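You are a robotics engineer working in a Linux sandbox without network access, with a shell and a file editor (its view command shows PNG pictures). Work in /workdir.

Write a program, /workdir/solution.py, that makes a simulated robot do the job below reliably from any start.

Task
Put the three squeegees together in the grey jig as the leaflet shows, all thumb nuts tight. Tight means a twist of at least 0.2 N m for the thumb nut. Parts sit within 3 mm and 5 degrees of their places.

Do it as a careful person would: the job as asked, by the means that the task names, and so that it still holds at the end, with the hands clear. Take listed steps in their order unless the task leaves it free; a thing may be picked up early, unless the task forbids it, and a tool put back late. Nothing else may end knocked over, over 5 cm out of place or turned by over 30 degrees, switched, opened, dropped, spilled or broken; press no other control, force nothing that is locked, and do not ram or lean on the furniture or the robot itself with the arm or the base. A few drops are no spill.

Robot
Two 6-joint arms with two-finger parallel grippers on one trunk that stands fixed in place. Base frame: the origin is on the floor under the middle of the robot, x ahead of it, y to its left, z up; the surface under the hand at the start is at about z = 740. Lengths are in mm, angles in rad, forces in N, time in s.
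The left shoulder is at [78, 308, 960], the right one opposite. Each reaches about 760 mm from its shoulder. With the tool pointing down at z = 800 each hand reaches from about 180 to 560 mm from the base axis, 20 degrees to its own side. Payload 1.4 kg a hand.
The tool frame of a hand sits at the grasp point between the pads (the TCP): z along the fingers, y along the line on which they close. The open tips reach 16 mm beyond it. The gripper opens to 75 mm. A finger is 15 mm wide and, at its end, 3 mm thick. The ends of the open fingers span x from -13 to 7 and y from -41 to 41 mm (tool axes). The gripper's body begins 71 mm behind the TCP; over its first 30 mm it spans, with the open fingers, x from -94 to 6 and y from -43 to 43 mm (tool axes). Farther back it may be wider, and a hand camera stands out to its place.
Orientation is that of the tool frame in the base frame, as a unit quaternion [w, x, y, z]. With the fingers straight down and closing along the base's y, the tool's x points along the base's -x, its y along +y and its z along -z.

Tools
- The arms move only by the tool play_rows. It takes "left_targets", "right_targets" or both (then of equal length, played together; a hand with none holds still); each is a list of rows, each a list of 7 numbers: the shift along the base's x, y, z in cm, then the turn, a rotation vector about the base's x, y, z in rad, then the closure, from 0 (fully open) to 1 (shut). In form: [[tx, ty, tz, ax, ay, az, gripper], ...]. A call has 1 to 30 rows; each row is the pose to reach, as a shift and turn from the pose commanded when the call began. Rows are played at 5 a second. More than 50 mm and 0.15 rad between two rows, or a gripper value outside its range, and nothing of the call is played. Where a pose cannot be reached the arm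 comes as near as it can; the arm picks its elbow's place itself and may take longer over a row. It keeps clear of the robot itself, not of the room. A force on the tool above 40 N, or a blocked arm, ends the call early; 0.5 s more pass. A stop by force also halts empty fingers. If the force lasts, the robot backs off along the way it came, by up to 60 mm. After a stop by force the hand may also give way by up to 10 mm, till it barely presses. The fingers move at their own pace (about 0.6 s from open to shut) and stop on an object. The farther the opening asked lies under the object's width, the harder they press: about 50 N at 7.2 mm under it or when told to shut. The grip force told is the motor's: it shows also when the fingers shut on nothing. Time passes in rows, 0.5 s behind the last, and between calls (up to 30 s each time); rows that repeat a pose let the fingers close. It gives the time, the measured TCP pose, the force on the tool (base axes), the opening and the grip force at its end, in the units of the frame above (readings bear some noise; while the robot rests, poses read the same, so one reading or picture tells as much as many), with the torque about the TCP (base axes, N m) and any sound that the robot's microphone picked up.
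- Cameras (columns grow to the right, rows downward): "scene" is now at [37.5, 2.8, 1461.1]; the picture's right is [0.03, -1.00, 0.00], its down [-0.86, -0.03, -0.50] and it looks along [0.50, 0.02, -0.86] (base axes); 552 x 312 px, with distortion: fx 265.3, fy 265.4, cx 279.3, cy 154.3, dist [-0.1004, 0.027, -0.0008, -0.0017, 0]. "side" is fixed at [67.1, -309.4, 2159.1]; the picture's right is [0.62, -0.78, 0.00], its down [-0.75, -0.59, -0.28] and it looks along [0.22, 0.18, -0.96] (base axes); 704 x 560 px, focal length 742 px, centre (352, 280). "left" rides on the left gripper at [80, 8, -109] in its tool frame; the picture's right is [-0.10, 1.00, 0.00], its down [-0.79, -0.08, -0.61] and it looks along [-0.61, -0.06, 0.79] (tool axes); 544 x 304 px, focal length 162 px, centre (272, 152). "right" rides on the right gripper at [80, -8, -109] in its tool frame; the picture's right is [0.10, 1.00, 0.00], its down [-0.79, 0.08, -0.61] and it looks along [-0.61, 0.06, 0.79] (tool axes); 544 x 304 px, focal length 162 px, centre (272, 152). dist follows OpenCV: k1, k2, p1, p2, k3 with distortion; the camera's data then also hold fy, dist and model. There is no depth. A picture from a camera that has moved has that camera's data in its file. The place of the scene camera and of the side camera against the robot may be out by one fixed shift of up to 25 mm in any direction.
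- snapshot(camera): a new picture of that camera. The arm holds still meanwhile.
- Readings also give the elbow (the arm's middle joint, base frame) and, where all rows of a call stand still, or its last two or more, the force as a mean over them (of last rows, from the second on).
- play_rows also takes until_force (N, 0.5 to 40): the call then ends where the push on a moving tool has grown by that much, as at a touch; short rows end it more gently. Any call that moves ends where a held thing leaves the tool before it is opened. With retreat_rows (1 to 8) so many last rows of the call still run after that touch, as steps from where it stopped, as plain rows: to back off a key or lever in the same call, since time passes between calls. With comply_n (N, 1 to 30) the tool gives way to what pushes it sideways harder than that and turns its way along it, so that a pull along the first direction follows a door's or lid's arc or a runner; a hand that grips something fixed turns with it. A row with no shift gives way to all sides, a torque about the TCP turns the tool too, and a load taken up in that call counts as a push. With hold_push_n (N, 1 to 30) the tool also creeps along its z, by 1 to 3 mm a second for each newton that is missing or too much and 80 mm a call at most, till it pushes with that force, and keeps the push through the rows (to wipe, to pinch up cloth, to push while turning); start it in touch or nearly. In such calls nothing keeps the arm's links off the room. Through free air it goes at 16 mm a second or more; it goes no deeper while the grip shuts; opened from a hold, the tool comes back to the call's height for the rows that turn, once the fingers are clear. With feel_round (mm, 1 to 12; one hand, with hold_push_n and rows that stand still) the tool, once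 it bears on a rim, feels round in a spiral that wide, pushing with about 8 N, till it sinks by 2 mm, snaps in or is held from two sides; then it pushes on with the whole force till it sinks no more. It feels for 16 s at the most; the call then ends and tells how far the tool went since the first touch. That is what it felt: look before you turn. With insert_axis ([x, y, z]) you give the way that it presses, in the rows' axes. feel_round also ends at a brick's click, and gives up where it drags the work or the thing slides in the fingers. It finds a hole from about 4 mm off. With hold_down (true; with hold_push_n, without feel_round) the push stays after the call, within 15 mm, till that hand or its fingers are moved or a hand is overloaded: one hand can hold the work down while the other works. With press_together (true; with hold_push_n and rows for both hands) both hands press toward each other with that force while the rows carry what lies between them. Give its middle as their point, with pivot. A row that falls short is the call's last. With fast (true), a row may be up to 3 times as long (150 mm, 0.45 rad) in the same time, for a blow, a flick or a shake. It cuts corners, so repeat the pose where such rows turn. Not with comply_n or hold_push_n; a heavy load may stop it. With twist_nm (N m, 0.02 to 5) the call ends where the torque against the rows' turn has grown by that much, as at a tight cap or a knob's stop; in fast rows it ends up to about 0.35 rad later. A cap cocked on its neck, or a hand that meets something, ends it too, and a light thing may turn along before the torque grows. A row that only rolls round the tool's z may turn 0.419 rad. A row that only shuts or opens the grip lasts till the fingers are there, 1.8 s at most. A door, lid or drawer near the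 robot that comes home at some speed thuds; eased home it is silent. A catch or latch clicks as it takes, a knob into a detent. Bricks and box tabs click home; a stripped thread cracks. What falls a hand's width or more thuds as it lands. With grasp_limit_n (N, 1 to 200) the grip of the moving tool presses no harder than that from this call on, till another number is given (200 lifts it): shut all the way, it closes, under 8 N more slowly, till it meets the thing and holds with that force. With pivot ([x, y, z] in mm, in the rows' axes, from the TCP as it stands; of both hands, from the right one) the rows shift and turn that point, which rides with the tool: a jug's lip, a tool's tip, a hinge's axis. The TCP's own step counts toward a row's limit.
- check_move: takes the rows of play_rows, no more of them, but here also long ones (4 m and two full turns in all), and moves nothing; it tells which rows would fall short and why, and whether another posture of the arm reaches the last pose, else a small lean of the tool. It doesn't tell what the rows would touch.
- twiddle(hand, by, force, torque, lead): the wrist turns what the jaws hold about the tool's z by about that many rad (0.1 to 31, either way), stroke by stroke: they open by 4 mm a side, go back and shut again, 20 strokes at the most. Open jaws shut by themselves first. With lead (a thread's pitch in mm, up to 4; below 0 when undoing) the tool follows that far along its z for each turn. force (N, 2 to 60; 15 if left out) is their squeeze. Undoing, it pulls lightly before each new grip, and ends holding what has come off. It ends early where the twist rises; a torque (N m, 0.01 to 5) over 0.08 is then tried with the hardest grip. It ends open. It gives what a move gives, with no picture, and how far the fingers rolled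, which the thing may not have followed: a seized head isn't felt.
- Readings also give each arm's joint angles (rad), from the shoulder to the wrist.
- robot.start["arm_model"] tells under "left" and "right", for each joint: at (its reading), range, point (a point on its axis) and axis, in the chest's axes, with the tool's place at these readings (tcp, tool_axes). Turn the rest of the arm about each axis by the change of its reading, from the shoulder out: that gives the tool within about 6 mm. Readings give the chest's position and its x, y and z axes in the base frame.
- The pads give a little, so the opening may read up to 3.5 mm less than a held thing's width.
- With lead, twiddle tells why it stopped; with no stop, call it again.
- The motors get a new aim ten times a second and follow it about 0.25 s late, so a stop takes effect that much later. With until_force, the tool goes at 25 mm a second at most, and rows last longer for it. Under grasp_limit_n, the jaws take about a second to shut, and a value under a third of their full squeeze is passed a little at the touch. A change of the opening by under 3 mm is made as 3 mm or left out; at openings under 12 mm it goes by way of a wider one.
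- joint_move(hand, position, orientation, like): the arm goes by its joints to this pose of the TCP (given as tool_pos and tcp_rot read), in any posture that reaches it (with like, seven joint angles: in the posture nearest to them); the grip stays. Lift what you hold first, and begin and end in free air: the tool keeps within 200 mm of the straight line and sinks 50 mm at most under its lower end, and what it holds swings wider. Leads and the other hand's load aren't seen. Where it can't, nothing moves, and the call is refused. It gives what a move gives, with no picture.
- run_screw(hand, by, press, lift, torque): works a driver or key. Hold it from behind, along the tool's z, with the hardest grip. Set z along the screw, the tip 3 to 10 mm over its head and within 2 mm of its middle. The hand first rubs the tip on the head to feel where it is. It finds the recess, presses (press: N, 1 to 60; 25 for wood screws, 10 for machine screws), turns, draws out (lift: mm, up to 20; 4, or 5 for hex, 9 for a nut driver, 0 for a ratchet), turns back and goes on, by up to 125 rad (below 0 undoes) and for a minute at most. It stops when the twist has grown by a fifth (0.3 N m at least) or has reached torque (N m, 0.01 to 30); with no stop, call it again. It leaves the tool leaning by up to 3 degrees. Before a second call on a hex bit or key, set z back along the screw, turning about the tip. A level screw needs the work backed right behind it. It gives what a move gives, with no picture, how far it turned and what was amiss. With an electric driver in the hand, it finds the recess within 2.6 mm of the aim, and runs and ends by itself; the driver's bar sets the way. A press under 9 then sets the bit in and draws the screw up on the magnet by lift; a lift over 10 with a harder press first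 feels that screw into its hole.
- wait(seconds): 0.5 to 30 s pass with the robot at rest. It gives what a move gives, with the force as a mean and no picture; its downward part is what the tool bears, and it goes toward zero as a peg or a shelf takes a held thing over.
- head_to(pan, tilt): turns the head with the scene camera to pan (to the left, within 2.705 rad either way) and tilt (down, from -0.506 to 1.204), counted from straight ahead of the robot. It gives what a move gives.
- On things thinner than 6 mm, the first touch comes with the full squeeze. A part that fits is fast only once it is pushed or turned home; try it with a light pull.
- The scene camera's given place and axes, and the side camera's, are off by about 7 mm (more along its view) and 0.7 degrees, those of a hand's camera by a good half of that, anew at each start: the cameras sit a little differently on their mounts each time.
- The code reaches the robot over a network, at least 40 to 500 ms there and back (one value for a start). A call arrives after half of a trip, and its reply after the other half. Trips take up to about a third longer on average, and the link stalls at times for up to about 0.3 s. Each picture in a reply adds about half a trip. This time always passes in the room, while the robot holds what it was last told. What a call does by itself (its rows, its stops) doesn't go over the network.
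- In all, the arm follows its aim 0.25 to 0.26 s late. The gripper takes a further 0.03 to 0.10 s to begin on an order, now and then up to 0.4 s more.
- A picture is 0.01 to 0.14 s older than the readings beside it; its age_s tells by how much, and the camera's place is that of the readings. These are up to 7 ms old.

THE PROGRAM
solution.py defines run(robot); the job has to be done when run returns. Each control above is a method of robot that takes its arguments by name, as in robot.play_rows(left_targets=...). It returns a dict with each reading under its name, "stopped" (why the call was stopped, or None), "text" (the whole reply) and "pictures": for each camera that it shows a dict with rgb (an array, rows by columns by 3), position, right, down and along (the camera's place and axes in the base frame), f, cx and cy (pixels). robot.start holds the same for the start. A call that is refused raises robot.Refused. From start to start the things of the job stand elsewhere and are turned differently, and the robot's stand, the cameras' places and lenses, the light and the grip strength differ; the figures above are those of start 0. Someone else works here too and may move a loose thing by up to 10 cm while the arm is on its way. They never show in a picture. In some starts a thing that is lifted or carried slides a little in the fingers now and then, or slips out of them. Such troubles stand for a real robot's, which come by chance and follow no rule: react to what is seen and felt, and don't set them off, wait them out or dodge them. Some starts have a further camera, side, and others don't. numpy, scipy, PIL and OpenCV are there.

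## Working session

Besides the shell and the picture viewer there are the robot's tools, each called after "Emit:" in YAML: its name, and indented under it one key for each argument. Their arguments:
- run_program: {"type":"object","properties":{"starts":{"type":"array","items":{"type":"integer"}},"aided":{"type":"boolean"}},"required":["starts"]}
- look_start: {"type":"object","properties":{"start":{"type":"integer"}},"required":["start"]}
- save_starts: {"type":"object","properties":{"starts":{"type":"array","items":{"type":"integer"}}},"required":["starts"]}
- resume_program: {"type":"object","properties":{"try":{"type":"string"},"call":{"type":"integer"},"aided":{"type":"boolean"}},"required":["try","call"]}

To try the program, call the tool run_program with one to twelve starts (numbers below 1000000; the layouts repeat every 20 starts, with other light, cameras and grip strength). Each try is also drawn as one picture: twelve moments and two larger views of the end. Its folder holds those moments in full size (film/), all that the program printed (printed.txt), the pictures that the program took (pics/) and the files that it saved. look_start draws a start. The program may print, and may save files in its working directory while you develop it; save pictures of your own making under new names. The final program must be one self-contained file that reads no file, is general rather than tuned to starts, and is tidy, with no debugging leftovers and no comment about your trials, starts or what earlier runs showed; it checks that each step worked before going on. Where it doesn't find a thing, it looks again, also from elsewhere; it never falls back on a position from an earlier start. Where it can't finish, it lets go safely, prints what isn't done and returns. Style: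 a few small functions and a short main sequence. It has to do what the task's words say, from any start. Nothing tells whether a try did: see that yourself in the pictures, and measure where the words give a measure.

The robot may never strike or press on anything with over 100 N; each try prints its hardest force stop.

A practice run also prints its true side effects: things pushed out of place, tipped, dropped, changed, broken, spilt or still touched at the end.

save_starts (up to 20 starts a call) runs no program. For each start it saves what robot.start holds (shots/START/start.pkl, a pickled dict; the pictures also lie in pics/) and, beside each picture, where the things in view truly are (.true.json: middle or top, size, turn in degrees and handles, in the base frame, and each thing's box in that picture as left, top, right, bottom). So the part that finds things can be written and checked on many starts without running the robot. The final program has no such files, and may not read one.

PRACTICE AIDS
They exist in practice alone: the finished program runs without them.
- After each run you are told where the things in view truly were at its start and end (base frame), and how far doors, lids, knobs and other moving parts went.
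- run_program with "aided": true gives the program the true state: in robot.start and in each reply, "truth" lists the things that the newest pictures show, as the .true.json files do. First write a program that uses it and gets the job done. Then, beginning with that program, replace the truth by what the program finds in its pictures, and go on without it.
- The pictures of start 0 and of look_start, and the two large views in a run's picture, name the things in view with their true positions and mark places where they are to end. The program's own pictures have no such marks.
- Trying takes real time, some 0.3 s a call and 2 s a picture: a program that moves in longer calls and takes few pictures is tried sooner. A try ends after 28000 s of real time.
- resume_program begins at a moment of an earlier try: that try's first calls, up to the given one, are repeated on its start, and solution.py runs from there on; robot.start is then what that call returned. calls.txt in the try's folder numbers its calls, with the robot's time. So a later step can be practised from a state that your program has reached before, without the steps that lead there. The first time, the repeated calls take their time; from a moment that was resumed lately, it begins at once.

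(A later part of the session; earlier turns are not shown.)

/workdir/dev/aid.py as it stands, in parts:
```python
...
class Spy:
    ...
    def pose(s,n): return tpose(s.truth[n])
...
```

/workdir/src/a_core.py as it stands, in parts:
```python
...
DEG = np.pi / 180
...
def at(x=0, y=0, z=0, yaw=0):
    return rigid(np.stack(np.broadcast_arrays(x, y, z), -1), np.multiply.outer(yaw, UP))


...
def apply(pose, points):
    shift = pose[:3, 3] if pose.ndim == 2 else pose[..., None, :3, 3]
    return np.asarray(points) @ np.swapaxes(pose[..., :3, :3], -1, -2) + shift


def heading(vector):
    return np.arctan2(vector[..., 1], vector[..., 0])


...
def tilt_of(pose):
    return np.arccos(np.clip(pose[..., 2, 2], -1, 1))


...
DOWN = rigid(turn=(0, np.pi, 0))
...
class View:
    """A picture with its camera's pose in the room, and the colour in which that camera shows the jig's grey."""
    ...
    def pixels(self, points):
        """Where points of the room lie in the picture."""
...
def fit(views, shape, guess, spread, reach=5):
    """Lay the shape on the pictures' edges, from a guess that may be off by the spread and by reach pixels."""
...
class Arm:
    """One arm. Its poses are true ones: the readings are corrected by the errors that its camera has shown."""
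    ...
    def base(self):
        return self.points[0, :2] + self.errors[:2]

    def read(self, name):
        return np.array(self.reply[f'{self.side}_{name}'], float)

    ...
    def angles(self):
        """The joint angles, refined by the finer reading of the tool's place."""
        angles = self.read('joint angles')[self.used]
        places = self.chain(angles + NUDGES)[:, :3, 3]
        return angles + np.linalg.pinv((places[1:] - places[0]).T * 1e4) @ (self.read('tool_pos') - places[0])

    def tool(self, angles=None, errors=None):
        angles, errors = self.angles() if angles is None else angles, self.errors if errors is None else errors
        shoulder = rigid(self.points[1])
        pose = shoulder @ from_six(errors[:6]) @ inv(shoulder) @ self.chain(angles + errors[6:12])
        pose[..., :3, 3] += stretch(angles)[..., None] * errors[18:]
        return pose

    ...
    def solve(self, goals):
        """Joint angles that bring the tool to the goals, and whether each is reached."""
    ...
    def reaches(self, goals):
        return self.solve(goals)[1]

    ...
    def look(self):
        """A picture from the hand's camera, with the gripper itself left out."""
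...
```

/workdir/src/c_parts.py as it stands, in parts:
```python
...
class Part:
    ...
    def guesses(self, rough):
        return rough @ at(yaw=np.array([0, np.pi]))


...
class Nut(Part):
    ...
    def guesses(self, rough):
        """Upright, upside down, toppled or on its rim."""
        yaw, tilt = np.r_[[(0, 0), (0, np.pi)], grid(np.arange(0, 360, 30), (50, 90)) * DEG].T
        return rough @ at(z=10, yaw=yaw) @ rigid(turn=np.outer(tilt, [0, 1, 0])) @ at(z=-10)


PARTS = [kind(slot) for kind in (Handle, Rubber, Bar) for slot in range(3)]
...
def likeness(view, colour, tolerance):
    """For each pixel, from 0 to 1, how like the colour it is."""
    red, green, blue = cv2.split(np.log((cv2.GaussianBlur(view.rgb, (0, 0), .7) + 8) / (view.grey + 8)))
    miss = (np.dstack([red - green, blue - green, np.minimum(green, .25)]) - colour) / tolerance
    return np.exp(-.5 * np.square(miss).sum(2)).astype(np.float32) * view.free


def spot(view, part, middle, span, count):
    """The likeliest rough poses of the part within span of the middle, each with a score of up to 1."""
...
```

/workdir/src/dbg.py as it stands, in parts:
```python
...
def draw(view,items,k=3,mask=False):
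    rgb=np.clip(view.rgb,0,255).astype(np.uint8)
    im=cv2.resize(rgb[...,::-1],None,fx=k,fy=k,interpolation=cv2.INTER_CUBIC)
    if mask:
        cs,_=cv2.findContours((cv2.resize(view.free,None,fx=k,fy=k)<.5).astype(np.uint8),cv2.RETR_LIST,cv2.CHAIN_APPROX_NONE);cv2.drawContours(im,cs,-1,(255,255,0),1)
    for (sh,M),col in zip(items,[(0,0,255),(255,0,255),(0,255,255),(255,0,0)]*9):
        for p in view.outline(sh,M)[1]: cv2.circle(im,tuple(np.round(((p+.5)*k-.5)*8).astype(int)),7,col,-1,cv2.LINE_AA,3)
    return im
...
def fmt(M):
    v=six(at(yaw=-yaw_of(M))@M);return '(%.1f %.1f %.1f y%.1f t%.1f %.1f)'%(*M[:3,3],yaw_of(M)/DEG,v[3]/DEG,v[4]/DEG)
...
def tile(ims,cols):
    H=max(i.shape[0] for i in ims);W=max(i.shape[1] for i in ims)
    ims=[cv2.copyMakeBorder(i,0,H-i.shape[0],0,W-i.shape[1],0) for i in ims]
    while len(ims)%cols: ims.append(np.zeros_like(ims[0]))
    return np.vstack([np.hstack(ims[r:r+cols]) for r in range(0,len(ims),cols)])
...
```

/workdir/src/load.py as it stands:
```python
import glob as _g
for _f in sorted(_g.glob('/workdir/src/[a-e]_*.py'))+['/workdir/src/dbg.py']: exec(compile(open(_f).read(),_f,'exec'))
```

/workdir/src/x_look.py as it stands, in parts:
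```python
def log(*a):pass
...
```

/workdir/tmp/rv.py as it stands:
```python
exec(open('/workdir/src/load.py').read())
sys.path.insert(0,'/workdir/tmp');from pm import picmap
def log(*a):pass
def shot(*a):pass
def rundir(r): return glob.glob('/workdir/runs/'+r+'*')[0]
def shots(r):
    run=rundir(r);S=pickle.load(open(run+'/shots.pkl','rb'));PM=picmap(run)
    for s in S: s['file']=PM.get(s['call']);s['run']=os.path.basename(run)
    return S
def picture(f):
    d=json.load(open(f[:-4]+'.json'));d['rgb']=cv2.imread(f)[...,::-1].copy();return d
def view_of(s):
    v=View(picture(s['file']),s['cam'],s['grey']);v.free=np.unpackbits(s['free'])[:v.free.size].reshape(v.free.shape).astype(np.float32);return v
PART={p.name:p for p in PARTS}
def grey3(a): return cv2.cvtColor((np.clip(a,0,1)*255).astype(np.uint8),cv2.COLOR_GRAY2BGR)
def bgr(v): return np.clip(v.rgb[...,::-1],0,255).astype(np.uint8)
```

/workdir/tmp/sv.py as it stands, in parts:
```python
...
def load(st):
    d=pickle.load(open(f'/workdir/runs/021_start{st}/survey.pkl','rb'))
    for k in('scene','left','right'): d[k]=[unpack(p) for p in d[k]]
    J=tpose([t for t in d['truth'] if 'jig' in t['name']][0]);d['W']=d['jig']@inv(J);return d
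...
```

Emit:
run_program:
  starts: [2,9,15,18,10,7]
  aided: true

```text
start 2: the program ran to its end; ended at 138 s after 109 calls; force stops 0; side effects: none; picture: runs/025_start2/film.png
truly, at the start (base frame, mm): squeegee jig middle [400.0, 100.0, 752.0], turned -90.0 degrees; long squeegee handle middle [579.0, 451.0, 766.0], turned 95.0 degrees; orange squeegee rubber middle [533.0, -181.0, 760.0], turned -90.0 degrees; long clamp bar middle [330.0, -183.0, 759.0], turned -90.0 degrees; medium squeegee handle middle [463.0, 424.0, 766.0], turned -98.0 degrees; green squeegee rubber middle [465.0, -182.0, 760.0], turned -90.0 degrees; medium clamp bar middle [280.0, -183.0, 759.0], turned -90.0 degrees; short squeegee handle middle [372.0, 432.0, 766.0], turned 97.0 degrees; blue squeegee rubber middle [397.0, -182.0, 760.0], turned -90.0 degrees; short clamp bar middle [230.0, -184.0, 759.0], turned -90.0 degrees; thumb nut middle [473.0, 288.0, 757.0], turned -94.0 degrees; thumb nut middle [232.0, 328.0, 757.0], turned 39.0 degrees; thumb nut middle [375.0, 348.0, 757.0], turned 149.0 degrees; thumb nut middle [363.0, 516.0, 757.0], turned -178.0 degrees; thumb nut middle [203.0, 273.0, 753.0], turned -84.0 degrees; thumb nut middle [301.0, 288.0, 757.0], turned -85.0 degrees
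truly, at the end (base frame, mm): squeegee jig middle [400.0, 100.0, 752.0], turned -90.0 degrees; long squeegee handle middle [579.0, 451.0, 766.0], turned 95.0 degrees; orange squeegee rubber middle [533.0, -181.0, 760.0], turned -90.0 degrees; long clamp bar middle [330.0, -183.0, 759.0], turned -90.0 degrees; medium squeegee handle middle [463.0, 424.0, 766.0], turned -98.0 degrees; green squeegee rubber middle [465.0, -182.0, 760.0], turned -90.0 degrees; medium clamp bar middle [280.0, -183.0, 759.0], turned -90.0 degrees; short squeegee handle middle [372.0, 432.0, 766.0], turned 97.0 degrees; blue squeegee rubber middle [397.0, -182.0, 760.0], turned -90.0 degrees; short clamp bar middle [230.0, -184.0, 759.0], turned -90.0 degrees; thumb nut middle [473.0, 288.0, 757.0], turned -94.0 degrees; thumb nut middle [232.0, 328.0, 757.0], turned 39.0 degrees; thumb nut middle [375.0, 348.0, 757.0], turned 149.0 degrees; thumb nut middle [363.0, 516.0, 757.0], turned -178.0 degrees; thumb nut middle [203.0, 273.0, 753.0], turned -84.0 degrees; thumb nut middle [301.0, 288.0, 757.0], turned -85.0 degrees

start 9: the program ran to its end; ended at 133 s after 108 calls; force stops 0; side effects: none; picture: runs/025_start9/film.png
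truly, at the start (base frame, mm): squeegee jig middle [400.0, 0.0, 752.0], turned -90.0 degrees; long squeegee handle middle [548.0, 328.0, 766.0], turned -87.0 degrees; orange squeegee rubber middle [544.0, -301.0, 760.0], turned -90.0 degrees; long clamp bar middle [341.0, -301.0, 759.0], turned -90.0 degrees; medium squeegee handle middle [448.0, 299.0, 766.0], turned -87.0 degrees; green squeegee rubber middle [476.0, -301.0, 760.0], turned -90.0 degrees; medium clamp bar middle [291.0, -301.0, 759.0], turned -90.0 degrees; short squeegee handle middle [361.0, 294.0, 766.0], turned -87.0 degrees; blue squeegee rubber middle [408.0, -301.0, 760.0], turned -90.0 degrees; short clamp bar middle [241.0, -301.0, 759.0], turned -90.0 degrees; thumb nut middle [308.0, 209.0, 757.0], turned -73.0 degrees; thumb nut middle [209.0, 402.0, 751.0], turned -26.0 degrees; thumb nut middle [407.0, 432.0, 750.0], turned 36.0 degrees; thumb nut middle [389.0, 209.0, 757.0], turned -154.0 degrees; thumb nut middle [209.0, 330.0, 753.0], turned -86.0 degrees; thumb nut middle [221.0, 216.0, 752.0], turned -24.0 degrees
truly, at the end (base frame, mm): squeegee jig middle [400.0, 0.0, 752.0], turned -90.0 degrees; long squeegee handle middle [548.0, 328.0, 766.0], turned -87.0 degrees; orange squeegee rubber middle [544.0, -301.0, 760.0], turned -90.0 degrees; long clamp bar middle [341.0, -301.0, 759.0], turned -90.0 degrees; medium squeegee handle middle [448.0, 299.0, 766.0], turned -87.0 degrees; green squeegee rubber middle [476.0, -301.0, 760.0], turned -90.0 degrees; medium clamp bar middle [291.0, -301.0, 759.0], turned -90.0 degrees; short squeegee handle middle [361.0, 294.0, 766.0], turned -87.0 degrees; blue squeegee rubber middle [408.0, -301.0, 760.0], turned -90.0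 degrees; short clamp bar middle [241.0, -301.0, 759.0], turned -90.0 degrees; thumb nut middle [308.0, 209.0, 757.0], turned -73.0 degrees; thumb nut middle [209.0, 402.0, 751.0], turned -26.0 degrees; thumb nut middle [407.0, 432.0, 750.0], turned 36.0 degrees; thumb nut middle [389.0, 209.0, 757.0], turned -154.0 degrees; thumb nut middle [209.0, 330.0, 753.0], turned -86.0 degrees; thumb nut middle [221.0, 216.0, 752.0], turned -24.0 degrees

start 15: the program crashed; ended at 3 s after 1 calls; force stops 0; side effects: none; picture: runs/025_start15/film.png
truly, at the start (base frame, mm): squeegee jig middle [500.0, 0.0, 752.0], turned -90.0 degrees; long squeegee handle middle [636.0, 373.0, 766.0], turned -103.0 degrees; orange squeegee rubber middle [629.0, -309.0, 760.0], turned -91.0 degrees; long clamp bar middle [426.0, -307.0, 759.0], turned -91.0 degrees; medium squeegee handle middle [534.0, 291.0, 766.0], turned -94.0 degrees; green squeegee rubber middle [561.0, -308.0, 760.0], turned -91.0 degrees; medium clamp bar middle [376.0, -306.0, 759.0], turned -91.0 degrees; short squeegee handle middle [447.0, 297.0, 766.0], turned -94.0 degrees; blue squeegee rubber middle [493.0, -307.0, 760.0], turned -91.0 degrees; short clamp bar middle [326.0, -306.0, 759.0], turned -91.0 degrees; thumb nut middle [446.0, 377.0, 757.0], turned -164.0 degrees; thumb nut middle [346.0, 416.0, 757.0], turned -84.0 degrees; thumb nut middle [312.0, 214.0, 757.0], turned 20.0 degrees; thumb nut middle [645.0, 180.0, 757.0], turned 141.0 degrees; thumb nut middle [379.0, 168.0, 752.0], turned -33.0 degrees; thumb nut middle [595.0, 148.0, 753.0], turned -5.0 degrees
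truly, at the end (base frame, mm): squeegee jig middle [500.0, 0.0, 752.0], turned -90.0 degrees; long squeegee handle middle [636.0, 373.0, 766.0], turned -103.0 degrees; orange squeegee rubber middle [629.0, -309.0, 760.0], turned -91.0 degrees; long clamp bar middle [426.0, -307.0, 759.0], turned -91.0 degrees; medium squeegee handle middle [534.0, 291.0, 766.0], turned -94.0 degrees; green squeegee rubber middle [561.0, -308.0, 760.0], turned -91.0 degrees; medium clamp bar middle [376.0, -306.0, 759.0], turned -91.0 degrees; short squeegee handle middle [447.0, 297.0, 766.0], turned -94.0 degrees; blue squeegee rubber middle [493.0, -307.0, 760.0], turned -91.0 degrees; short clamp bar middle [326.0, -306.0, 759.0], turned -91.0 degrees; thumb nut middle [446.0, 377.0, 757.0], turned -164.0 degrees; thumb nut middle [346.0, 416.0, 757.0], turned -84.0 degrees; thumb nut middle [312.0, 214.0, 757.0], turned 20.0 degrees; thumb nut middle [645.0, 180.0, 757.0], turned 141.0 degrees; thumb nut middle [379.0, 168.0, 752.0], turned -33.0 degrees; thumb nut middle [595.0, 148.0, 753.0], turned -5.0 degrees
Traceback (most recent call last):
  File "solution.py", line 1110, in run
    J=jig();ok=calibrate(a,J)
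  File "solution.py", line 1105, in jig
    for a in b.arms:a.park()
                    ~~~~~~^^
  File "solution.py", line 407, in park
    self.travel(aside)
    ~~~~~~~~~~~^^^^^^^
  File "solution.py", line 402, in travel
    return self.go(*map(self.within_reach, way), goal, **how)
           ~~~~~~~^^^^^^^^^^^^^^^^^^^^^^^^^^^^^^^^^^^^^^^^^^^
  File "solution.py", line 381, in go
    raise Trouble(f"a place is out of the {self.side} arm's reach")
<run_path>.Trouble: a place is out of the right arm's reach

start 18: the program ran to its end; ended at 143 s after 108 calls; force stops 0; side effects: none; picture: runs/025_start18/film.png
truly, at the start (base frame, mm): squeegee jig middle [450.0, -50.0, 752.0], turned -90.0 degrees; long squeegee handle middle [639.0, 297.0, 763.0], turned 93.0 degrees; orange squeegee rubber middle [584.0, -338.0, 760.0], turned -93.0 degrees; long clamp bar middle [382.0, -327.0, 759.0], turned -93.0 degrees; medium squeegee handle middle [498.0, 245.0, 766.0], turned -90.0 degrees; green squeegee rubber middle [516.0, -334.0, 760.0], turned -93.0 degrees; medium clamp bar middle [332.0, -324.0, 759.0], turned -93.0 degrees; short squeegee handle middle [411.0, 245.0, 766.0], turned -90.0 degrees; blue squeegee rubber middle [448.0, -331.0, 760.0], turned -93.0 degrees; short clamp bar middle [282.0, -322.0, 759.0], turned -93.0 degrees; thumb nut middle [477.0, 356.0, 757.0], turned -171.0 degrees; thumb nut middle [430.0, 328.0, 757.0], turned 71.0 degrees; thumb nut middle [266.0, 202.0, 752.0], turned 149.0 degrees; thumb nut middle [376.0, 361.0, 757.0], turned -8.0 degrees; thumb nut middle [297.0, 315.0, 757.0], turned -172.0 degrees; thumb nut middle [314.0, 390.0, 753.0], turned 180.0 degrees
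truly, at the end (base frame, mm): squeegee jig middle [450.0, -50.0, 752.0], turned -90.0 degrees; long squeegee handle middle [639.0, 297.0, 763.0], turned 93.0 degrees; orange squeegee rubber middle [584.0, -338.0, 760.0], turned -93.0 degrees; long clamp bar middle [382.0, -327.0, 759.0], turned -93.0 degrees; medium squeegee handle middle [498.0, 245.0, 766.0], turned -90.0 degrees; green squeegee rubber middle [516.0, -334.0, 760.0], turned -93.0 degrees; medium clamp bar middle [332.0, -324.0, 759.0], turned -93.0 degrees; short squeegee handle middle [411.0, 245.0, 766.0], turned -90.0 degrees; blue squeegee rubber middle [448.0, -331.0, 760.0], turned -93.0 degrees; short clamp bar middle [282.0, -322.0, 759.0], turned -93.0 degrees; thumb nut middle [477.0, 356.0, 757.0], turned -171.0 degrees; thumb nut middle [430.0, 328.0, 757.0], turned 71.0 degrees; thumb nut middle [266.0, 202.0, 752.0], turned 149.0 degrees; thumb nut middle [376.0, 361.0, 757.0], turned -8.0 degrees; thumb nut middle [297.0, 315.0, 757.0], turned -172.0 degrees; thumb nut middle [314.0, 390.0, 753.0], turned 180.0 degrees

start 10: the program ran to its end; ended at 152 s after 108 calls; force stops 0; side effects: none; picture: runs/025_start10/film.png
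truly, at the start (base frame, mm): squeegee jig middle [500.0, 50.0, 752.0], turned -90.0 degrees; long squeegee handle middle [634.0, 415.0, 766.0], turned -87.0 degrees; orange squeegee rubber middle [655.0, -234.0, 760.0], turned -90.0 degrees; long clamp bar middle [452.0, -232.0, 759.0], turned -90.0 degrees; medium squeegee handle middle [547.0, 410.0, 766.0], turned -87.0 degrees; green squeegee rubber middle [587.0, -233.0, 760.0], turned -90.0 degrees; medium clamp bar middle [402.0, -232.0, 759.0], turned -90.0 degrees; short squeegee handle middle [460.0, 405.0, 766.0], turned -87.0 degrees; blue squeegee rubber middle [519.0, -233.0, 760.0], turned -90.0 degrees; short clamp bar middle [352.0, -232.0, 759.0], turned -90.0 degrees; thumb nut middle [484.0, 225.0, 748.0], turned -67.0 degrees; thumb nut middle [458.0, 294.0, 757.0], turned -64.0 degrees; thumb nut middle [386.0, 340.0, 757.0], turned 44.0 degrees; thumb nut middle [322.0, 289.0, 752.0], turned 133.0 degrees; thumb nut middle [585.0, 305.0, 757.0], turned -86.0 degrees; thumb nut middle [331.0, 452.0, 757.0], turned -123.0 degrees
truly, at the end (base frame, mm): squeegee jig middle [500.0, 50.0, 752.0], turned -90.0 degrees; long squeegee handle middle [634.0, 415.0, 766.0], turned -87.0 degrees; orange squeegee rubber middle [655.0, -234.0, 760.0], turned -90.0 degrees; long clamp bar middle [452.0, -232.0, 759.0], turned -90.0 degrees; medium squeegee handle middle [555.0, 439.0, 766.0], turned -87.0 degrees; green squeegee rubber middle [587.0, -233.0, 760.0], turned -90.0 degrees; medium clamp bar middle [402.0, -232.0, 759.0], turned -90.0 degrees; short squeegee handle middle [460.0, 405.0, 766.0], turned -87.0 degrees; blue squeegee rubber middle [519.0, -233.0, 760.0], turned -90.0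 degrees; short clamp bar middle [352.0, -232.0, 759.0], turned -90.0 degrees; thumb nut middle [484.0, 225.0, 748.0], turned -67.0 degrees; thumb nut middle [458.0, 294.0, 757.0], turned -64.0 degrees; thumb nut middle [386.0, 340.0, 757.0], turned 44.0 degrees; thumb nut middle [322.0, 289.0, 752.0], turned 133.0 degrees; thumb nut middle [585.0, 305.0, 757.0], turned -86.0 degrees; thumb nut middle [331.0, 452.0, 757.0], turned -123.0 degrees

start 7: the program ran to its end; ended at 122 s after 108 calls; force stops 0; side effects: none; picture: runs/025_start7/film.png
truly, at the start (base frame, mm): squeegee jig middle [500.0, 0.0, 752.0], turned -90.0 degrees; long squeegee handle middle [631.0, 351.0, 766.0], turned 88.0 degrees; orange squeegee rubber middle [638.0, -290.0, 760.0], turned -86.0 degrees; long clamp bar middle [435.0, -304.0, 759.0], turned -86.0 degrees; medium squeegee handle middle [603.0, 191.0, 766.0], turned -170.0 degrees; green squeegee rubber middle [570.0, -294.0, 760.0], turned -86.0 degrees; medium clamp bar middle [386.0, -308.0, 759.0], turned -86.0 degrees; short squeegee handle middle [461.0, 295.0, 766.0], turned -90.0 degrees; blue squeegee rubber middle [502.0, -299.0, 760.0], turned -86.0 degrees; short clamp bar middle [336.0, -311.0, 759.0], turned -86.0 degrees; thumb nut middle [561.0, 354.0, 757.0], turned 31.0 degrees; thumb nut middle [465.0, 406.0, 757.0], turned -1.0 degrees; thumb nut middle [332.0, 432.0, 749.0], turned 65.0 degrees; thumb nut middle [487.0, 183.0, 757.0], turned 25.0 degrees; thumb nut middle [437.0, 200.0, 757.0], turned 15.0 degrees; thumb nut middle [373.0, 261.0, 757.0], turned 58.0 degrees
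truly, at the end (base frame, mm): squeegee jig middle [500.0, 0.0, 752.0], turned -90.0 degrees; long squeegee handle middle [631.0, 351.0, 766.0], turned 88.0 degrees; orange squeegee rubber middle [638.0, -290.0, 760.0], turned -86.0 degrees; long clamp bar middle [435.0, -304.0, 759.0], turned -86.0 degrees; medium squeegee handle middle [603.0, 191.0, 766.0], turned -170.0 degrees; green squeegee rubber middle [570.0, -294.0, 760.0], turned -86.0 degrees; medium clamp bar middle [386.0, -308.0, 759.0], turned -86.0 degrees; short squeegee handle middle [461.0, 295.0, 766.0], turned -90.0 degrees; blue squeegee rubber middle [502.0, -299.0, 760.0], turned -86.0 degrees; short clamp bar middle [336.0, -311.0, 759.0], turned -86.0 degrees; thumb nut middle [561.0, 354.0, 757.0], turned 31.0 degrees; thumb nut middle [465.0, 406.0, 757.0], turned -1.0 degrees; thumb nut middle [332.0, 432.0, 749.0], turned 65.0 degrees; thumb nut middle [487.0, 183.0, 757.0], turned 25.0 degrees; thumb nut middle [437.0, 200.0, 757.0], turned 15.0 degrees; thumb nut middle [373.0, 261.0, 757.0], turned 58.0 degrees
```

```bash
cd /workdir && python3 - <<'E'
exec(open('/workdir/tmp/rv.py').read())
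for st in range(40):
    class R: start=pickle.load(open(f'/workdir/shots/{st}/start.pkl','rb'))
    for side in('left','right'):
        a=Arm(R,side);aside = at(260, 1.6 * a.base[1], 960, .7 * np.sign(a.base[1])) @ DOWN
        way=a.tool(np.linspace(a.angles(),a.solve(aside)[0],5));ok=a.reaches(way)
        if not ok.all() or st==15: print(st,side,ok,a.angles()/DEG,fmt(a.tool()@DOWN))
E
cat > tmp/t_ex.py <<'E'
exec(open('/workdir/tmp/rv.py').read())
def looks():
    for f in sorted(glob.glob('/workdir/runs/025_*/look.pkl')):
        for o in pickle.load(open(f,'rb')):
            v=View(o['data'],o['pose'],o['grey']);v.free=o['free'].astype(np.float32);yield f.split('start')[1].split('/')[0],o['t'],o['rough'],v
E
python3 - <<'E'
exec(open('/workdir/tmp/t_ex.py').read())
ims=[]
for st,t,rough,v in looks():
    if 'nut' not in t['name']:continue
    p=PARTS[-1];near=spot(v,p,rough[:3,3],[83,83],3)
    rough,sc=max(near,key=lambda n:n[1]-norm(n[0][:2,3]-rough[:2,3])/200)
    t0=time.time();fs=sorted([fit([v],p.shape,g,p.spread,8) for g in p.guesses(rough)],key=lambda f:-f.share);f=fit([v],p.shape,fs[0].pose,p.spread,4)
    other=[g.share for g in fs if g.pose[:3,2]@f.pose[:3,2]<.85][0]
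    print(st,t['centre'],t['yaw'],t['tilt'],'sc %.2f share %.2f/%.2f tilt %.0f az %.0f'%(sc,f.share,other,tilt_of(f.pose)/DEG,heading(f.pose[:3,2])/DEG),apply(f.pose,[0,0,8])-t['centre'],round(time.time()-t0,1))
    x,y=np.round(v.pixels(np.array(t['centre']))).astype(int);im=draw(v,[(p.shape,f.pose)],3);ims.append(im[max(0,3*y-75):3*y+75,3*x-75:3*x+75])
cv2.imwrite('/workdir/tmp/m.png',tile(ims,6))
E
```

```text
15 left [ True  True  True  True  True] [-24.36   5.26 103.8   70.87  90.5  -24.28] (284.8 423.3 959.4 y0.1 t0.5 0.2)
15 right [False  True  True  True  True] [25.9   7.66 85.36 87.15 89.78 25.72] (287.7 -167.5 1028.5 y0.2 t0.1 0.3)
10 [484.0, 225.0, 748.0] -67.0 0 sc 0.85 share 0.77/0.73 tilt 35 az 150 [ 24.38  -3.02 -23.04] 0.1
10 [322.0, 289.0, 752.0] 133.0 53 sc 0.80 share 0.83/0.73 tilt 31 az -161 [ 10.61   0.86 -23.11] 0.1
10 [458.0, 294.0, 757.0] -64.0 0 sc 0.88 share 0.80/0.76 tilt 39 az 163 [ 21.48  -0.89 -15.62] 0.1
10 [585.0, 305.0, 757.0] -86.0 0 sc 0.87 share 0.59/0.61 tilt 58 az -9 [ 24.8    2.31 -15.  ] 0.1
10 [386.0, 340.0, 757.0] 44.0 0 sc 0.87 share 0.76/0.76 tilt 38 az 176 [ 17.99   2.11 -13.46] 0.1
10 [331.0, 452.0, 757.0] -123.0 0 sc 0.86 share 0.86/0.61 tilt 1 az 128 [ 2.54  4.34 -1.17] 0.2
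18 [266.0, 202.0, 752.0] 149.0 51 sc 0.61 share 0.76/0.62 tilt 40 az 149 [  3.32  -4.23 -11.58] 0.2
18 [297.0, 315.0, 757.0] -172.0 0 sc 0.87 share 0.66/0.76 tilt 15 az 9 [ 12.98   2.   -14.76] 0.2
18 [430.0, 328.0, 757.0] 71.0 0 sc 0.88 share 0.71/0.71 tilt 8 az -143 [ 10.29   2.62 -10.7 ] 0.2
18 [477.0, 356.0, 757.0] -171.0 0 sc 0.87 share 0.61/0.74 tilt 40 az -157 [ 22.83   5.85 -17.64] 0.2
18 [376.0, 361.0, 757.0] -8.0 0 sc 0.88 share 0.71/0.67 tilt 31 az -156 [ 16.62   4.27 -16.44] 0.2
18 [314.0, 390.0, 753.0] 180.0 90 sc 0.63 share 0.63/0.55 tilt 79 az 87 [6.51 2.88 1.97] 0.2
2 [203.0, 273.0, 753.0] -84.0 90 sc 0.52 share 0.57/0.44 tilt 102 az -171 [  7.54   3.73 -20.96] 0.2
2 [473.0, 288.0, 757.0] -94.0 0 sc 0.89 share 0.89/0.85 tilt 28 az 158 [ 17.11  -0.49 -21.46] 0.1
2 [301.0, 288.0, 757.0] -85.0 0 sc 0.88 share 0.97/0.81 tilt 20 az 156 [ 11.28  -1.72 -20.65] 0.2
2 [232.0, 328.0, 757.0] 39.0 0 sc 0.87 share 0.86/0.84 tilt 25 az -151 [ 13.61   3.47 -26.3 ] 0.1
2 [375.0, 348.0, 757.0] 149.0 0 sc 0.88 share 0.88/0.79 tilt 30 az -152 [ 18.46   3.3  -22.3 ] 0.1
2 [363.0, 516.0, 757.0] -178.0 0 sc 0.86 share 0.73/0.70 tilt 4 az 155 [ 5.98  4.43 -7.71] 0.2
7 [487.0, 183.0, 757.0] 25.0 0 sc 0.91 share 0.74/0.68 tilt 35 az 144 [ 21.46  -7.43 -19.85] 0.1
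7 [437.0, 200.0, 757.0] 15.0 0 sc 0.88 share 0.76/0.73 tilt 33 az 140 [ 17.53  -7.65 -17.25] 0.2
7 [373.0, 261.0, 757.0] 58.0 0 sc 0.89 share 0.76/0.77 tilt 32 az 151 [ 17.72  -3.38 -18.24] 0.1
7 [561.0, 354.0, 757.0] 31.0 0 sc 0.88 share 0.67/0.59 tilt 3 az -169 [ 7.77  4.1  -4.4 ] 0.1
7 [465.0, 406.0, 757.0] -1.0 0 sc 0.84 share 0.74/0.71 tilt 1 az 142 [ 3.05  3.31 -1.11] 0.1
7 [332.0, 432.0, 749.0] 65.0 13 sc 0.84 share 0.64/0.62 tilt 27 az 59 [ 8.5   7.31 -8.14] 0.1
9 [308.0, 209.0, 757.0] -73.0 0 sc 0.87 share 0.88/0.75 tilt 26 az -179 [ 13.58  -3.35 -18.44] 0.1
9 [389.0, 209.0, 757.0] -154.0 0 sc 0.87 share 0.74/0.71 tilt 33 az 146 [ 17.43  -4.76 -17.86] 0.1
9 [221.0, 216.0, 752.0] -24.0 51 sc 0.40 share 0.53/0.43 tilt 27 az 160 [-2.29 -2.7  -5.33] 0.2
9 [209.0, 330.0, 753.0] -86.0 90 sc 0.59 share 0.65/0.65 tilt 88 az -90 [-0.39  1.9  -9.94] 0.2
9 [209.0, 402.0, 751.0] -26.0 49 sc 0.84 share 0.88/0.74 tilt 30 az -138 [  4.92  13.97 -34.75] 0.1
9 [407.0, 432.0, 750.0] 36.0 14 sc 0.85 share 0.80/0.74 tilt 30 az 177 [ 18.29  10.07 -24.63] 0.1
```

View /workdir/tmp/m.png

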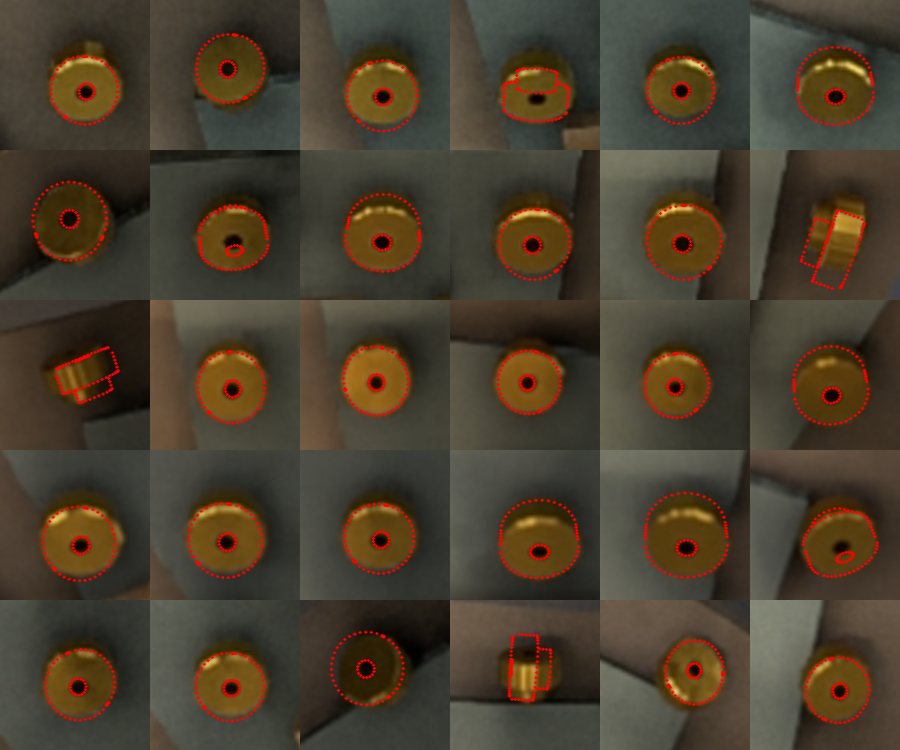

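```bash
cd /workdir && python3 - <<'E'
exec(open('/workdir/tmp/t_ex.py').read())
ims=[];k=0
for st,t,rough,v in looks():
    if 'nut' not in t['name']:continue
    k+=1
    if k not in(1,2,4,7,12,13,22,24,27,28,29,30):continue
    p=PARTS[-1];x,y=np.round(v.pixels(np.array(t['centre']))).astype(int)
    r,g,b=cv2.split(np.log((v.rgb+4)/(v.grey+4)))
    R,G,B=cv2.split(v.rgb/v.grey)
    for i in(np.clip(bgr(v)*1.8,0,255).astype(np.uint8),grey3(likeness(v,p.colour,p.tolerance)),grey3((g-b)/1.3),grey3(((G+R)/2-B)*2)):
        ims.append(cv2.resize(i[y-26:y+26,x-26:x+26],None,fx=3,fy=3,interpolation=cv2.INTER_CUBIC))
cv2.imwrite('/workdir/tmp/m.png',tile(ims,8))
E
```

```text
(no output)
```

View /workdir/tmp/m.png

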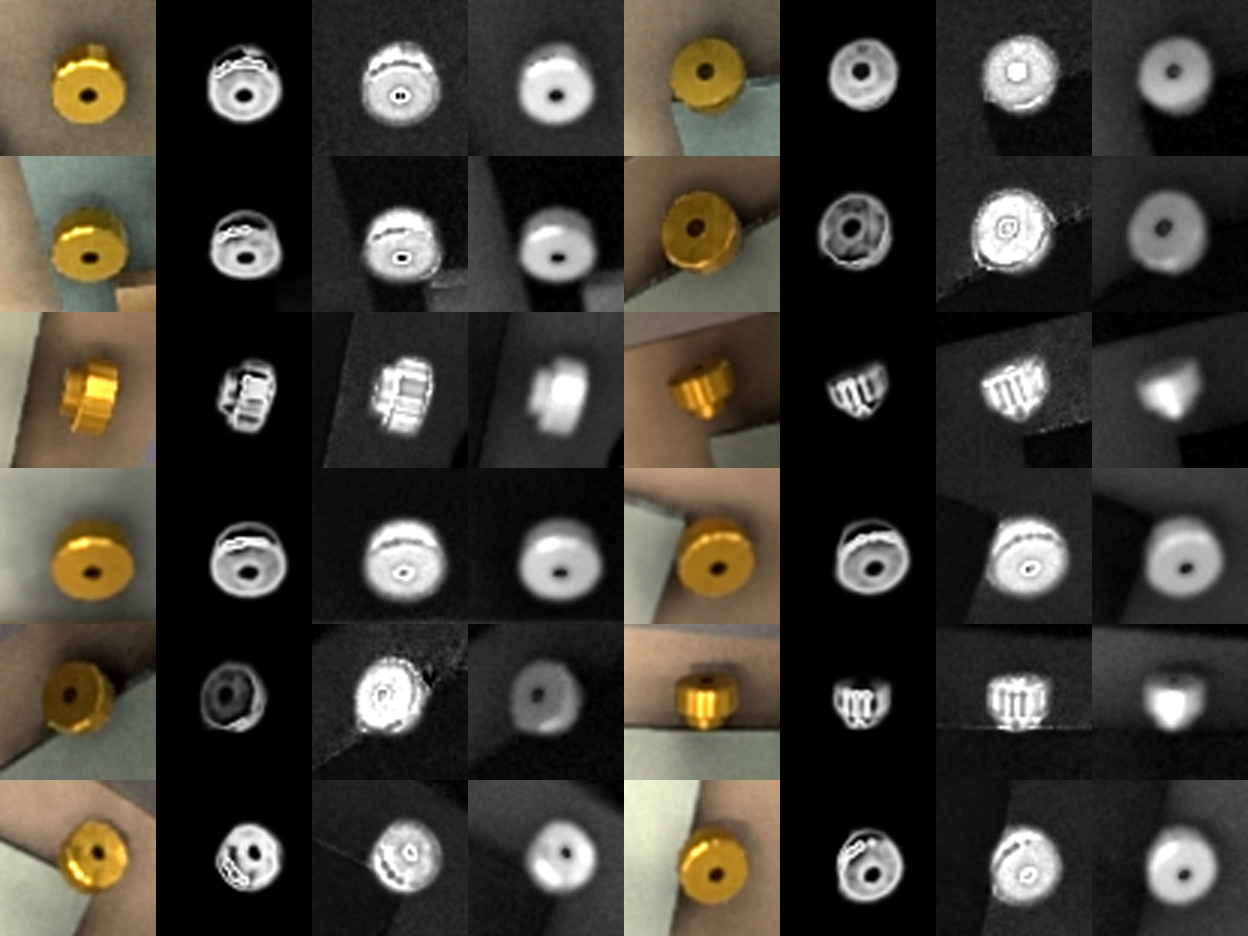

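```bash
cd /workdir && cat > tmp/t_nut.py <<'E'
exec(open('/workdir/tmp/t_ex.py').read())
import copy
def like2(view,colour,tolerance,blur=.5):
    red, green, blue = cv2.split(np.log((cv2.GaussianBlur(view.rgb, (0, 0), blur) + 8) / (view.grey + 8)))
    miss = (np.dstack([red - green, np.maximum(blue - green,-.9), np.minimum(green, .25)]) - colour) / tolerance
    return np.exp(-.5 * np.square(miss).sum(2)).astype(np.float32)
def sil(v,p):
    w=copy.copy(v);w.light=cv2.GaussianBlur(np.minimum(like2(v,p.colour,p.tolerance)/SAT,1),(0,0),.6)[...,None].repeat(2,2)*.3+.2;return w
SAT=float(sys.argv[1]);ims=[];E=[]
for st,t,rough,v in looks():
    if 'nut' not in t['name']:continue
    p=PARTS[-1];p.colour=(.25,-.9,-.4);p.tolerance=(.14,.2,.75);near=spot(v,p,rough[:3,3],[83,83],3)
    rough,sc=max(near,key=lambda n:n[1]-norm(n[0][:2,3]-rough[:2,3])/200);w=sil(v,p)
    t0=time.time();fs=sorted([fit([w],p.shape,g,p.spread,5) for g in p.guesses(rough)],key=lambda f:-f.share);f=fit([w],p.shape,fs[0].pose,p.spread,3)
    other=[g.share for g in fs if g.pose[:3,2]@f.pose[:3,2]<.85][0];E.append(apply(f.pose,[0,0,8])-t['centre'])
    print(st,t['centre'],t['yaw'],t['tilt'],'sc %.2f share %.2f/%.2f tilt %.0f az %.0f'%(sc,f.share,other,tilt_of(f.pose)/DEG,heading(f.pose[:3,2])/DEG),E[-1])
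    x,y=np.round(v.pixels(np.array(t['centre']))).astype(int);w.rgb=(w.light[...,:1]-.2).repeat(3,2)*600;im=draw(w,[(p.shape,f.pose)],3);ims.append(im[max(0,3*y-65):3*y+65,3*x-65:3*x+65])
cv2.imwrite('/workdir/tmp/m.png',tile(ims,8));print(np.median(E,0),np.std(E,0))
E
python3 tmp/t_nut.py .5
```

```text
10 [484.0, 225.0, 748.0] -67.0 0 sc 0.85 share 0.83/0.79 tilt 4 az -32 [ 5.98  1.7  -5.26]
10 [322.0, 289.0, 752.0] 133.0 53 sc 0.81 share 0.85/0.80 tilt 51 az -179 [ 10.19   0.71 -17.59]
10 [458.0, 294.0, 757.0] -64.0 0 sc 0.88 share 0.88/0.80 tilt 5 az 54 [ 11.33   0.25 -10.85]
10 [585.0, 305.0, 757.0] -86.0 0 sc 0.87 share 0.85/0.77 tilt 2 az -106 [13.16  3.11 -8.96]
10 [386.0, 340.0, 757.0] 44.0 0 sc 0.86 share 0.98/0.82 tilt 2 az -17 [ 12.59   2.36 -14.42]
10 [331.0, 452.0, 757.0] -123.0 0 sc 0.86 share 0.97/0.80 tilt 4 az -44 [  9.87   8.33 -13.04]
18 [266.0, 202.0, 752.0] 149.0 51 sc 0.62 share 0.95/0.77 tilt 51 az 171 [  6.96  -4.03 -15.33]
18 [297.0, 315.0, 757.0] -172.0 0 sc 0.87 share 1.00/0.82 tilt 3 az -55 [  9.77   1.94 -13.2 ]
18 [430.0, 328.0, 757.0] 71.0 0 sc 0.88 share 1.00/0.82 tilt 1 az 20 [ 10.25   1.99 -11.85]
18 [477.0, 356.0, 757.0] -171.0 0 sc 0.86 share 0.96/0.82 tilt 4 az -28 [ 7.17  3.3  -7.19]
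18 [376.0, 361.0, 757.0] -8.0 0 sc 0.88 share 1.00/0.80 tilt 1 az -34 [  7.71   2.74 -10.07]
18 [314.0, 390.0, 753.0] 180.0 90 sc 0.65 share 0.79/0.54 tilt 93 az 84 [  9.31   5.81 -15.06]
2 [203.0, 273.0, 753.0] -84.0 90 sc 0.54 share 0.71/0.57 tilt 100 az -174 [  6.91  -1.44 -22.09]
2 [473.0, 288.0, 757.0] -94.0 0 sc 0.88 share 0.85/0.82 tilt 7 az 11 [  9.72   0.81 -14.9 ]
2 [301.0, 288.0, 757.0] -85.0 0 sc 0.88 share 0.86/0.80 tilt 11 az 36 [  5.61  -0.58 -13.73]
2 [232.0, 328.0, 757.0] 39.0 0 sc 0.86 share 0.88/0.85 tilt 6 az 3 [  4.81   1.65 -13.94]
2 [375.0, 348.0, 757.0] 149.0 0 sc 0.87 share 0.86/0.82 tilt 5 az 174 [ 12.52   1.67 -18.93]
2 [363.0, 516.0, 757.0] -178.0 0 sc 0.88 share 0.95/0.80 tilt 2 az -158 [  8.59   7.09 -12.8 ]
7 [487.0, 183.0, 757.0] 25.0 0 sc 0.90 share 0.85/0.79 tilt 3 az 52 [ 8.37 -2.06 -8.91]
7 [437.0, 200.0, 757.0] 15.0 0 sc 0.88 share 0.88/0.80 tilt 3 az 20 [  8.61  -3.   -10.59]
7 [373.0, 261.0, 757.0] 58.0 0 sc 0.88 share 0.85/0.82 tilt 4 az 16 [  9.37  -0.86 -12.4 ]
7 [561.0, 354.0, 757.0] 31.0 0 sc 0.87 share 0.82/0.80 tilt 49 az 163 [ 16.55   3.75 -11.45]
7 [465.0, 406.0, 757.0] -1.0 0 sc 0.88 share 0.97/0.80 tilt 5 az -44 [ 8.86  4.89 -8.82]
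7 [332.0, 432.0, 749.0] 65.0 13 sc 0.85 share 0.82/0.77 tilt 4 az 105 [ 5.89  6.39 -8.19]
9 [308.0, 209.0, 757.0] -73.0 0 sc 0.87 share 0.91/0.82 tilt 5 az 11 [  8.12  -2.34 -15.57]
9 [389.0, 209.0, 757.0] -154.0 0 sc 0.87 share 0.86/0.80 tilt 4 az 53 [ 10.    -1.28 -13.72]
9 [221.0, 216.0, 752.0] -24.0 51 sc 0.44 share 0.98/0.77 tilt 50 az -172 [  6.34  -4.68 -17.97]
9 [209.0, 330.0, 753.0] -86.0 90 sc 0.61 share 0.74/0.65 tilt 90 az -178 [  8.29   2.43 -23.47]
9 [209.0, 402.0, 751.0] -26.0 49 sc 0.82 share 0.86/0.81 tilt 25 az -178 [  1.91   7.6  -15.48]
9 [407.0, 432.0, 750.0] 36.0 14 sc 0.84 share 0.74/0.76 tilt 17 az 80 [ 6.2   5.07 -9.37]
[  8.6    1.82 -13.12] [2.81 3.36 4.11]
```

View /workdir/tmp/m.png

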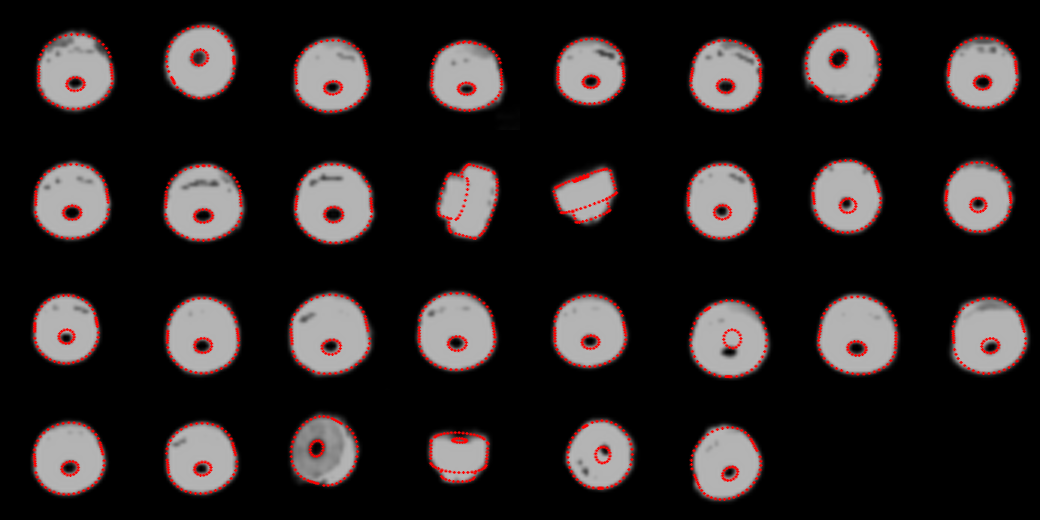

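```bash
cd /workdir && sed -i 's/p=PARTS\[-1\];p.colour/p=PARTS[-1];p.shape=SH;p.colour/; s/^SAT=float(sys.argv\[1\]);/SAT=float(sys.argv[1]);R_,H_,h_=map(float,sys.argv[2:5]);SH=Shape().lathe([(h_,0),(h_,6)],24).lathe([(R_,6),(R_,15),(R_-1,16)],40).hole(UP*16,H_);/' tmp/t_nut.py && python3 tmp/t_nut.py .5 12 2.4 7.5 | cut -d' ' -f1,4- ; for a in ".7 12 2.6 7.5" ".35 12.2 2.2 7.5"; do python3 tmp/t_nut.py $a | tail -1; done; python3 - <<'E'
exec(open('/workdir/tmp/t_ex.py').read())
ims=[];k=0
for st,t,rough,v in looks():
    if 'nut' not in t['name']:continue
    k+=1
    if k not in(6,9,11,23,25,26):continue
    p=PARTS[-1];x,y=np.round(v.pixels(np.array(t['centre']))).astype(int);v.rgb*=1.6
    im=draw(v,[(p.shape,at(*t['centre'])@at(z=-8))],9);ims.append(im[9*(y-21):9*(y+21),9*(x-21):9*(x+21)])
cv2.imwrite('/workdir/tmp/m.png',tile(ims,3))
E
```

```text
10 748.0] -67.0 0 sc 0.85 share 0.98/0.82 tilt 0 az -167 [0.28 2.61 2.23]
10 752.0] 133.0 53 sc 0.81 share 0.91/0.82 tilt 48 az -174 [ 2.18  1.49 -4.44]
10 757.0] -64.0 0 sc 0.88 share 0.96/0.82 tilt 3 az 22 [ 2.75  1.11 -0.66]
10 757.0] -86.0 0 sc 0.87 share 0.93/0.74 tilt 2 az -130 [ 5.47  3.26 -1.54]
10 757.0] 44.0 0 sc 0.86 share 1.00/0.83 tilt 1 az -79 [ 5.12  1.6  -5.09]
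10 757.0] -123.0 0 sc 0.86 share 1.00/0.82 tilt 4 az -41 [ 2.88  5.15 -2.4 ]
18 752.0] 149.0 51 sc 0.62 share 0.86/0.77 tilt 51 az 164 [ 1.61 -1.28 -3.74]
18 757.0] -172.0 0 sc 0.87 share 1.00/0.82 tilt 2 az -113 [ 2.84  1.62 -2.88]
18 757.0] 71.0 0 sc 0.88 share 1.00/0.82 tilt 0 az 162 [ 2.86  1.86 -2.42]
18 757.0] -171.0 0 sc 0.86 share 0.96/0.80 tilt 2 az -64 [0.83 2.5  0.37]
18 757.0] -8.0 0 sc 0.88 share 1.00/0.80 tilt 2 az -127 [ 1.32  2.12 -0.5 ]
18 753.0] 180.0 90 sc 0.65 share 0.72/0.55 tilt 91 az 86 [ 3.83  4.08 -5.9 ]
2 753.0] -84.0 90 sc 0.54 share 0.73/0.66 tilt 101 az -175 [  3.74  -0.42 -10.16]
2 757.0] -94.0 0 sc 0.88 share 0.91/0.82 tilt 5 az -12 [ 3.15  1.32 -3.56]
2 757.0] -85.0 0 sc 0.88 share 0.83/0.82 tilt 3 az 7 [ 0.52  0.34 -1.92]
2 757.0] 39.0 0 sc 0.86 share 0.95/0.80 tilt 1 az 58 [-0.35  0.98 -1.79]
2 757.0] 149.0 0 sc 0.87 share 1.00/0.83 tilt 1 az 35 [ 4.11  0.61 -5.81]
2 757.0] -178.0 0 sc 0.88 share 1.00/0.83 tilt 3 az -111 [ 2.21  3.21 -2.11]
7 757.0] 25.0 0 sc 0.90 share 1.00/0.80 tilt 2 az 99 [ 2.08  0.1  -0.81]
7 757.0] 15.0 0 sc 0.88 share 1.00/0.82 tilt 0 az -157 [ 2.94 -0.8  -2.56]
7 757.0] 58.0 0 sc 0.88 share 1.00/0.82 tilt 2 az 47 [ 3.23  0.37 -3.67]
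7 757.0] 31.0 0 sc 0.87 share 0.94/0.82 tilt 3 az -116 [ 3.82  4.04 -0.44]
7 757.0] -1.0 0 sc 0.88 share 0.97/0.82 tilt 5 az -52 [1.44 3.86 0.46]
7 749.0] 65.0 13 sc 0.85 share 0.92/0.77 tilt 10 az 72 [-2.08  2.98  5.1 ]
9 757.0] -73.0 0 sc 0.87 share 1.00/0.82 tilt 2 az 51 [ 2.49 -0.17 -5.29]
9 757.0] -154.0 0 sc 0.87 share 0.97/0.82 tilt 2 az 8 [ 2.89  1.01 -3.52]
9 752.0] -24.0 51 sc 0.44 share 0.89/0.83 tilt 52 az -173 [ 1.16 -1.13 -5.62]
9 753.0] -86.0 90 sc 0.61 share 0.70/0.69 tilt 90 az -178 [  4.82   1.88 -12.41]
9 751.0] -26.0 49 sc 0.82 share 0.85/0.80 tilt 50 az -178 [-1.41  4.65  0.3 ]
9 750.0] 36.0 14 sc 0.84 share 0.88/0.79 tilt 14 az 89 [0.44 3.02 1.1 ]
[ 1.61 -2.41] [1.77 1.7  3.4 ]
[ 3.67  1.68 -4.5 ] [1.88 1.96 4.25]
[ 2.33  1.65 -2.6 ] [1.65 1.69 2.39]
```

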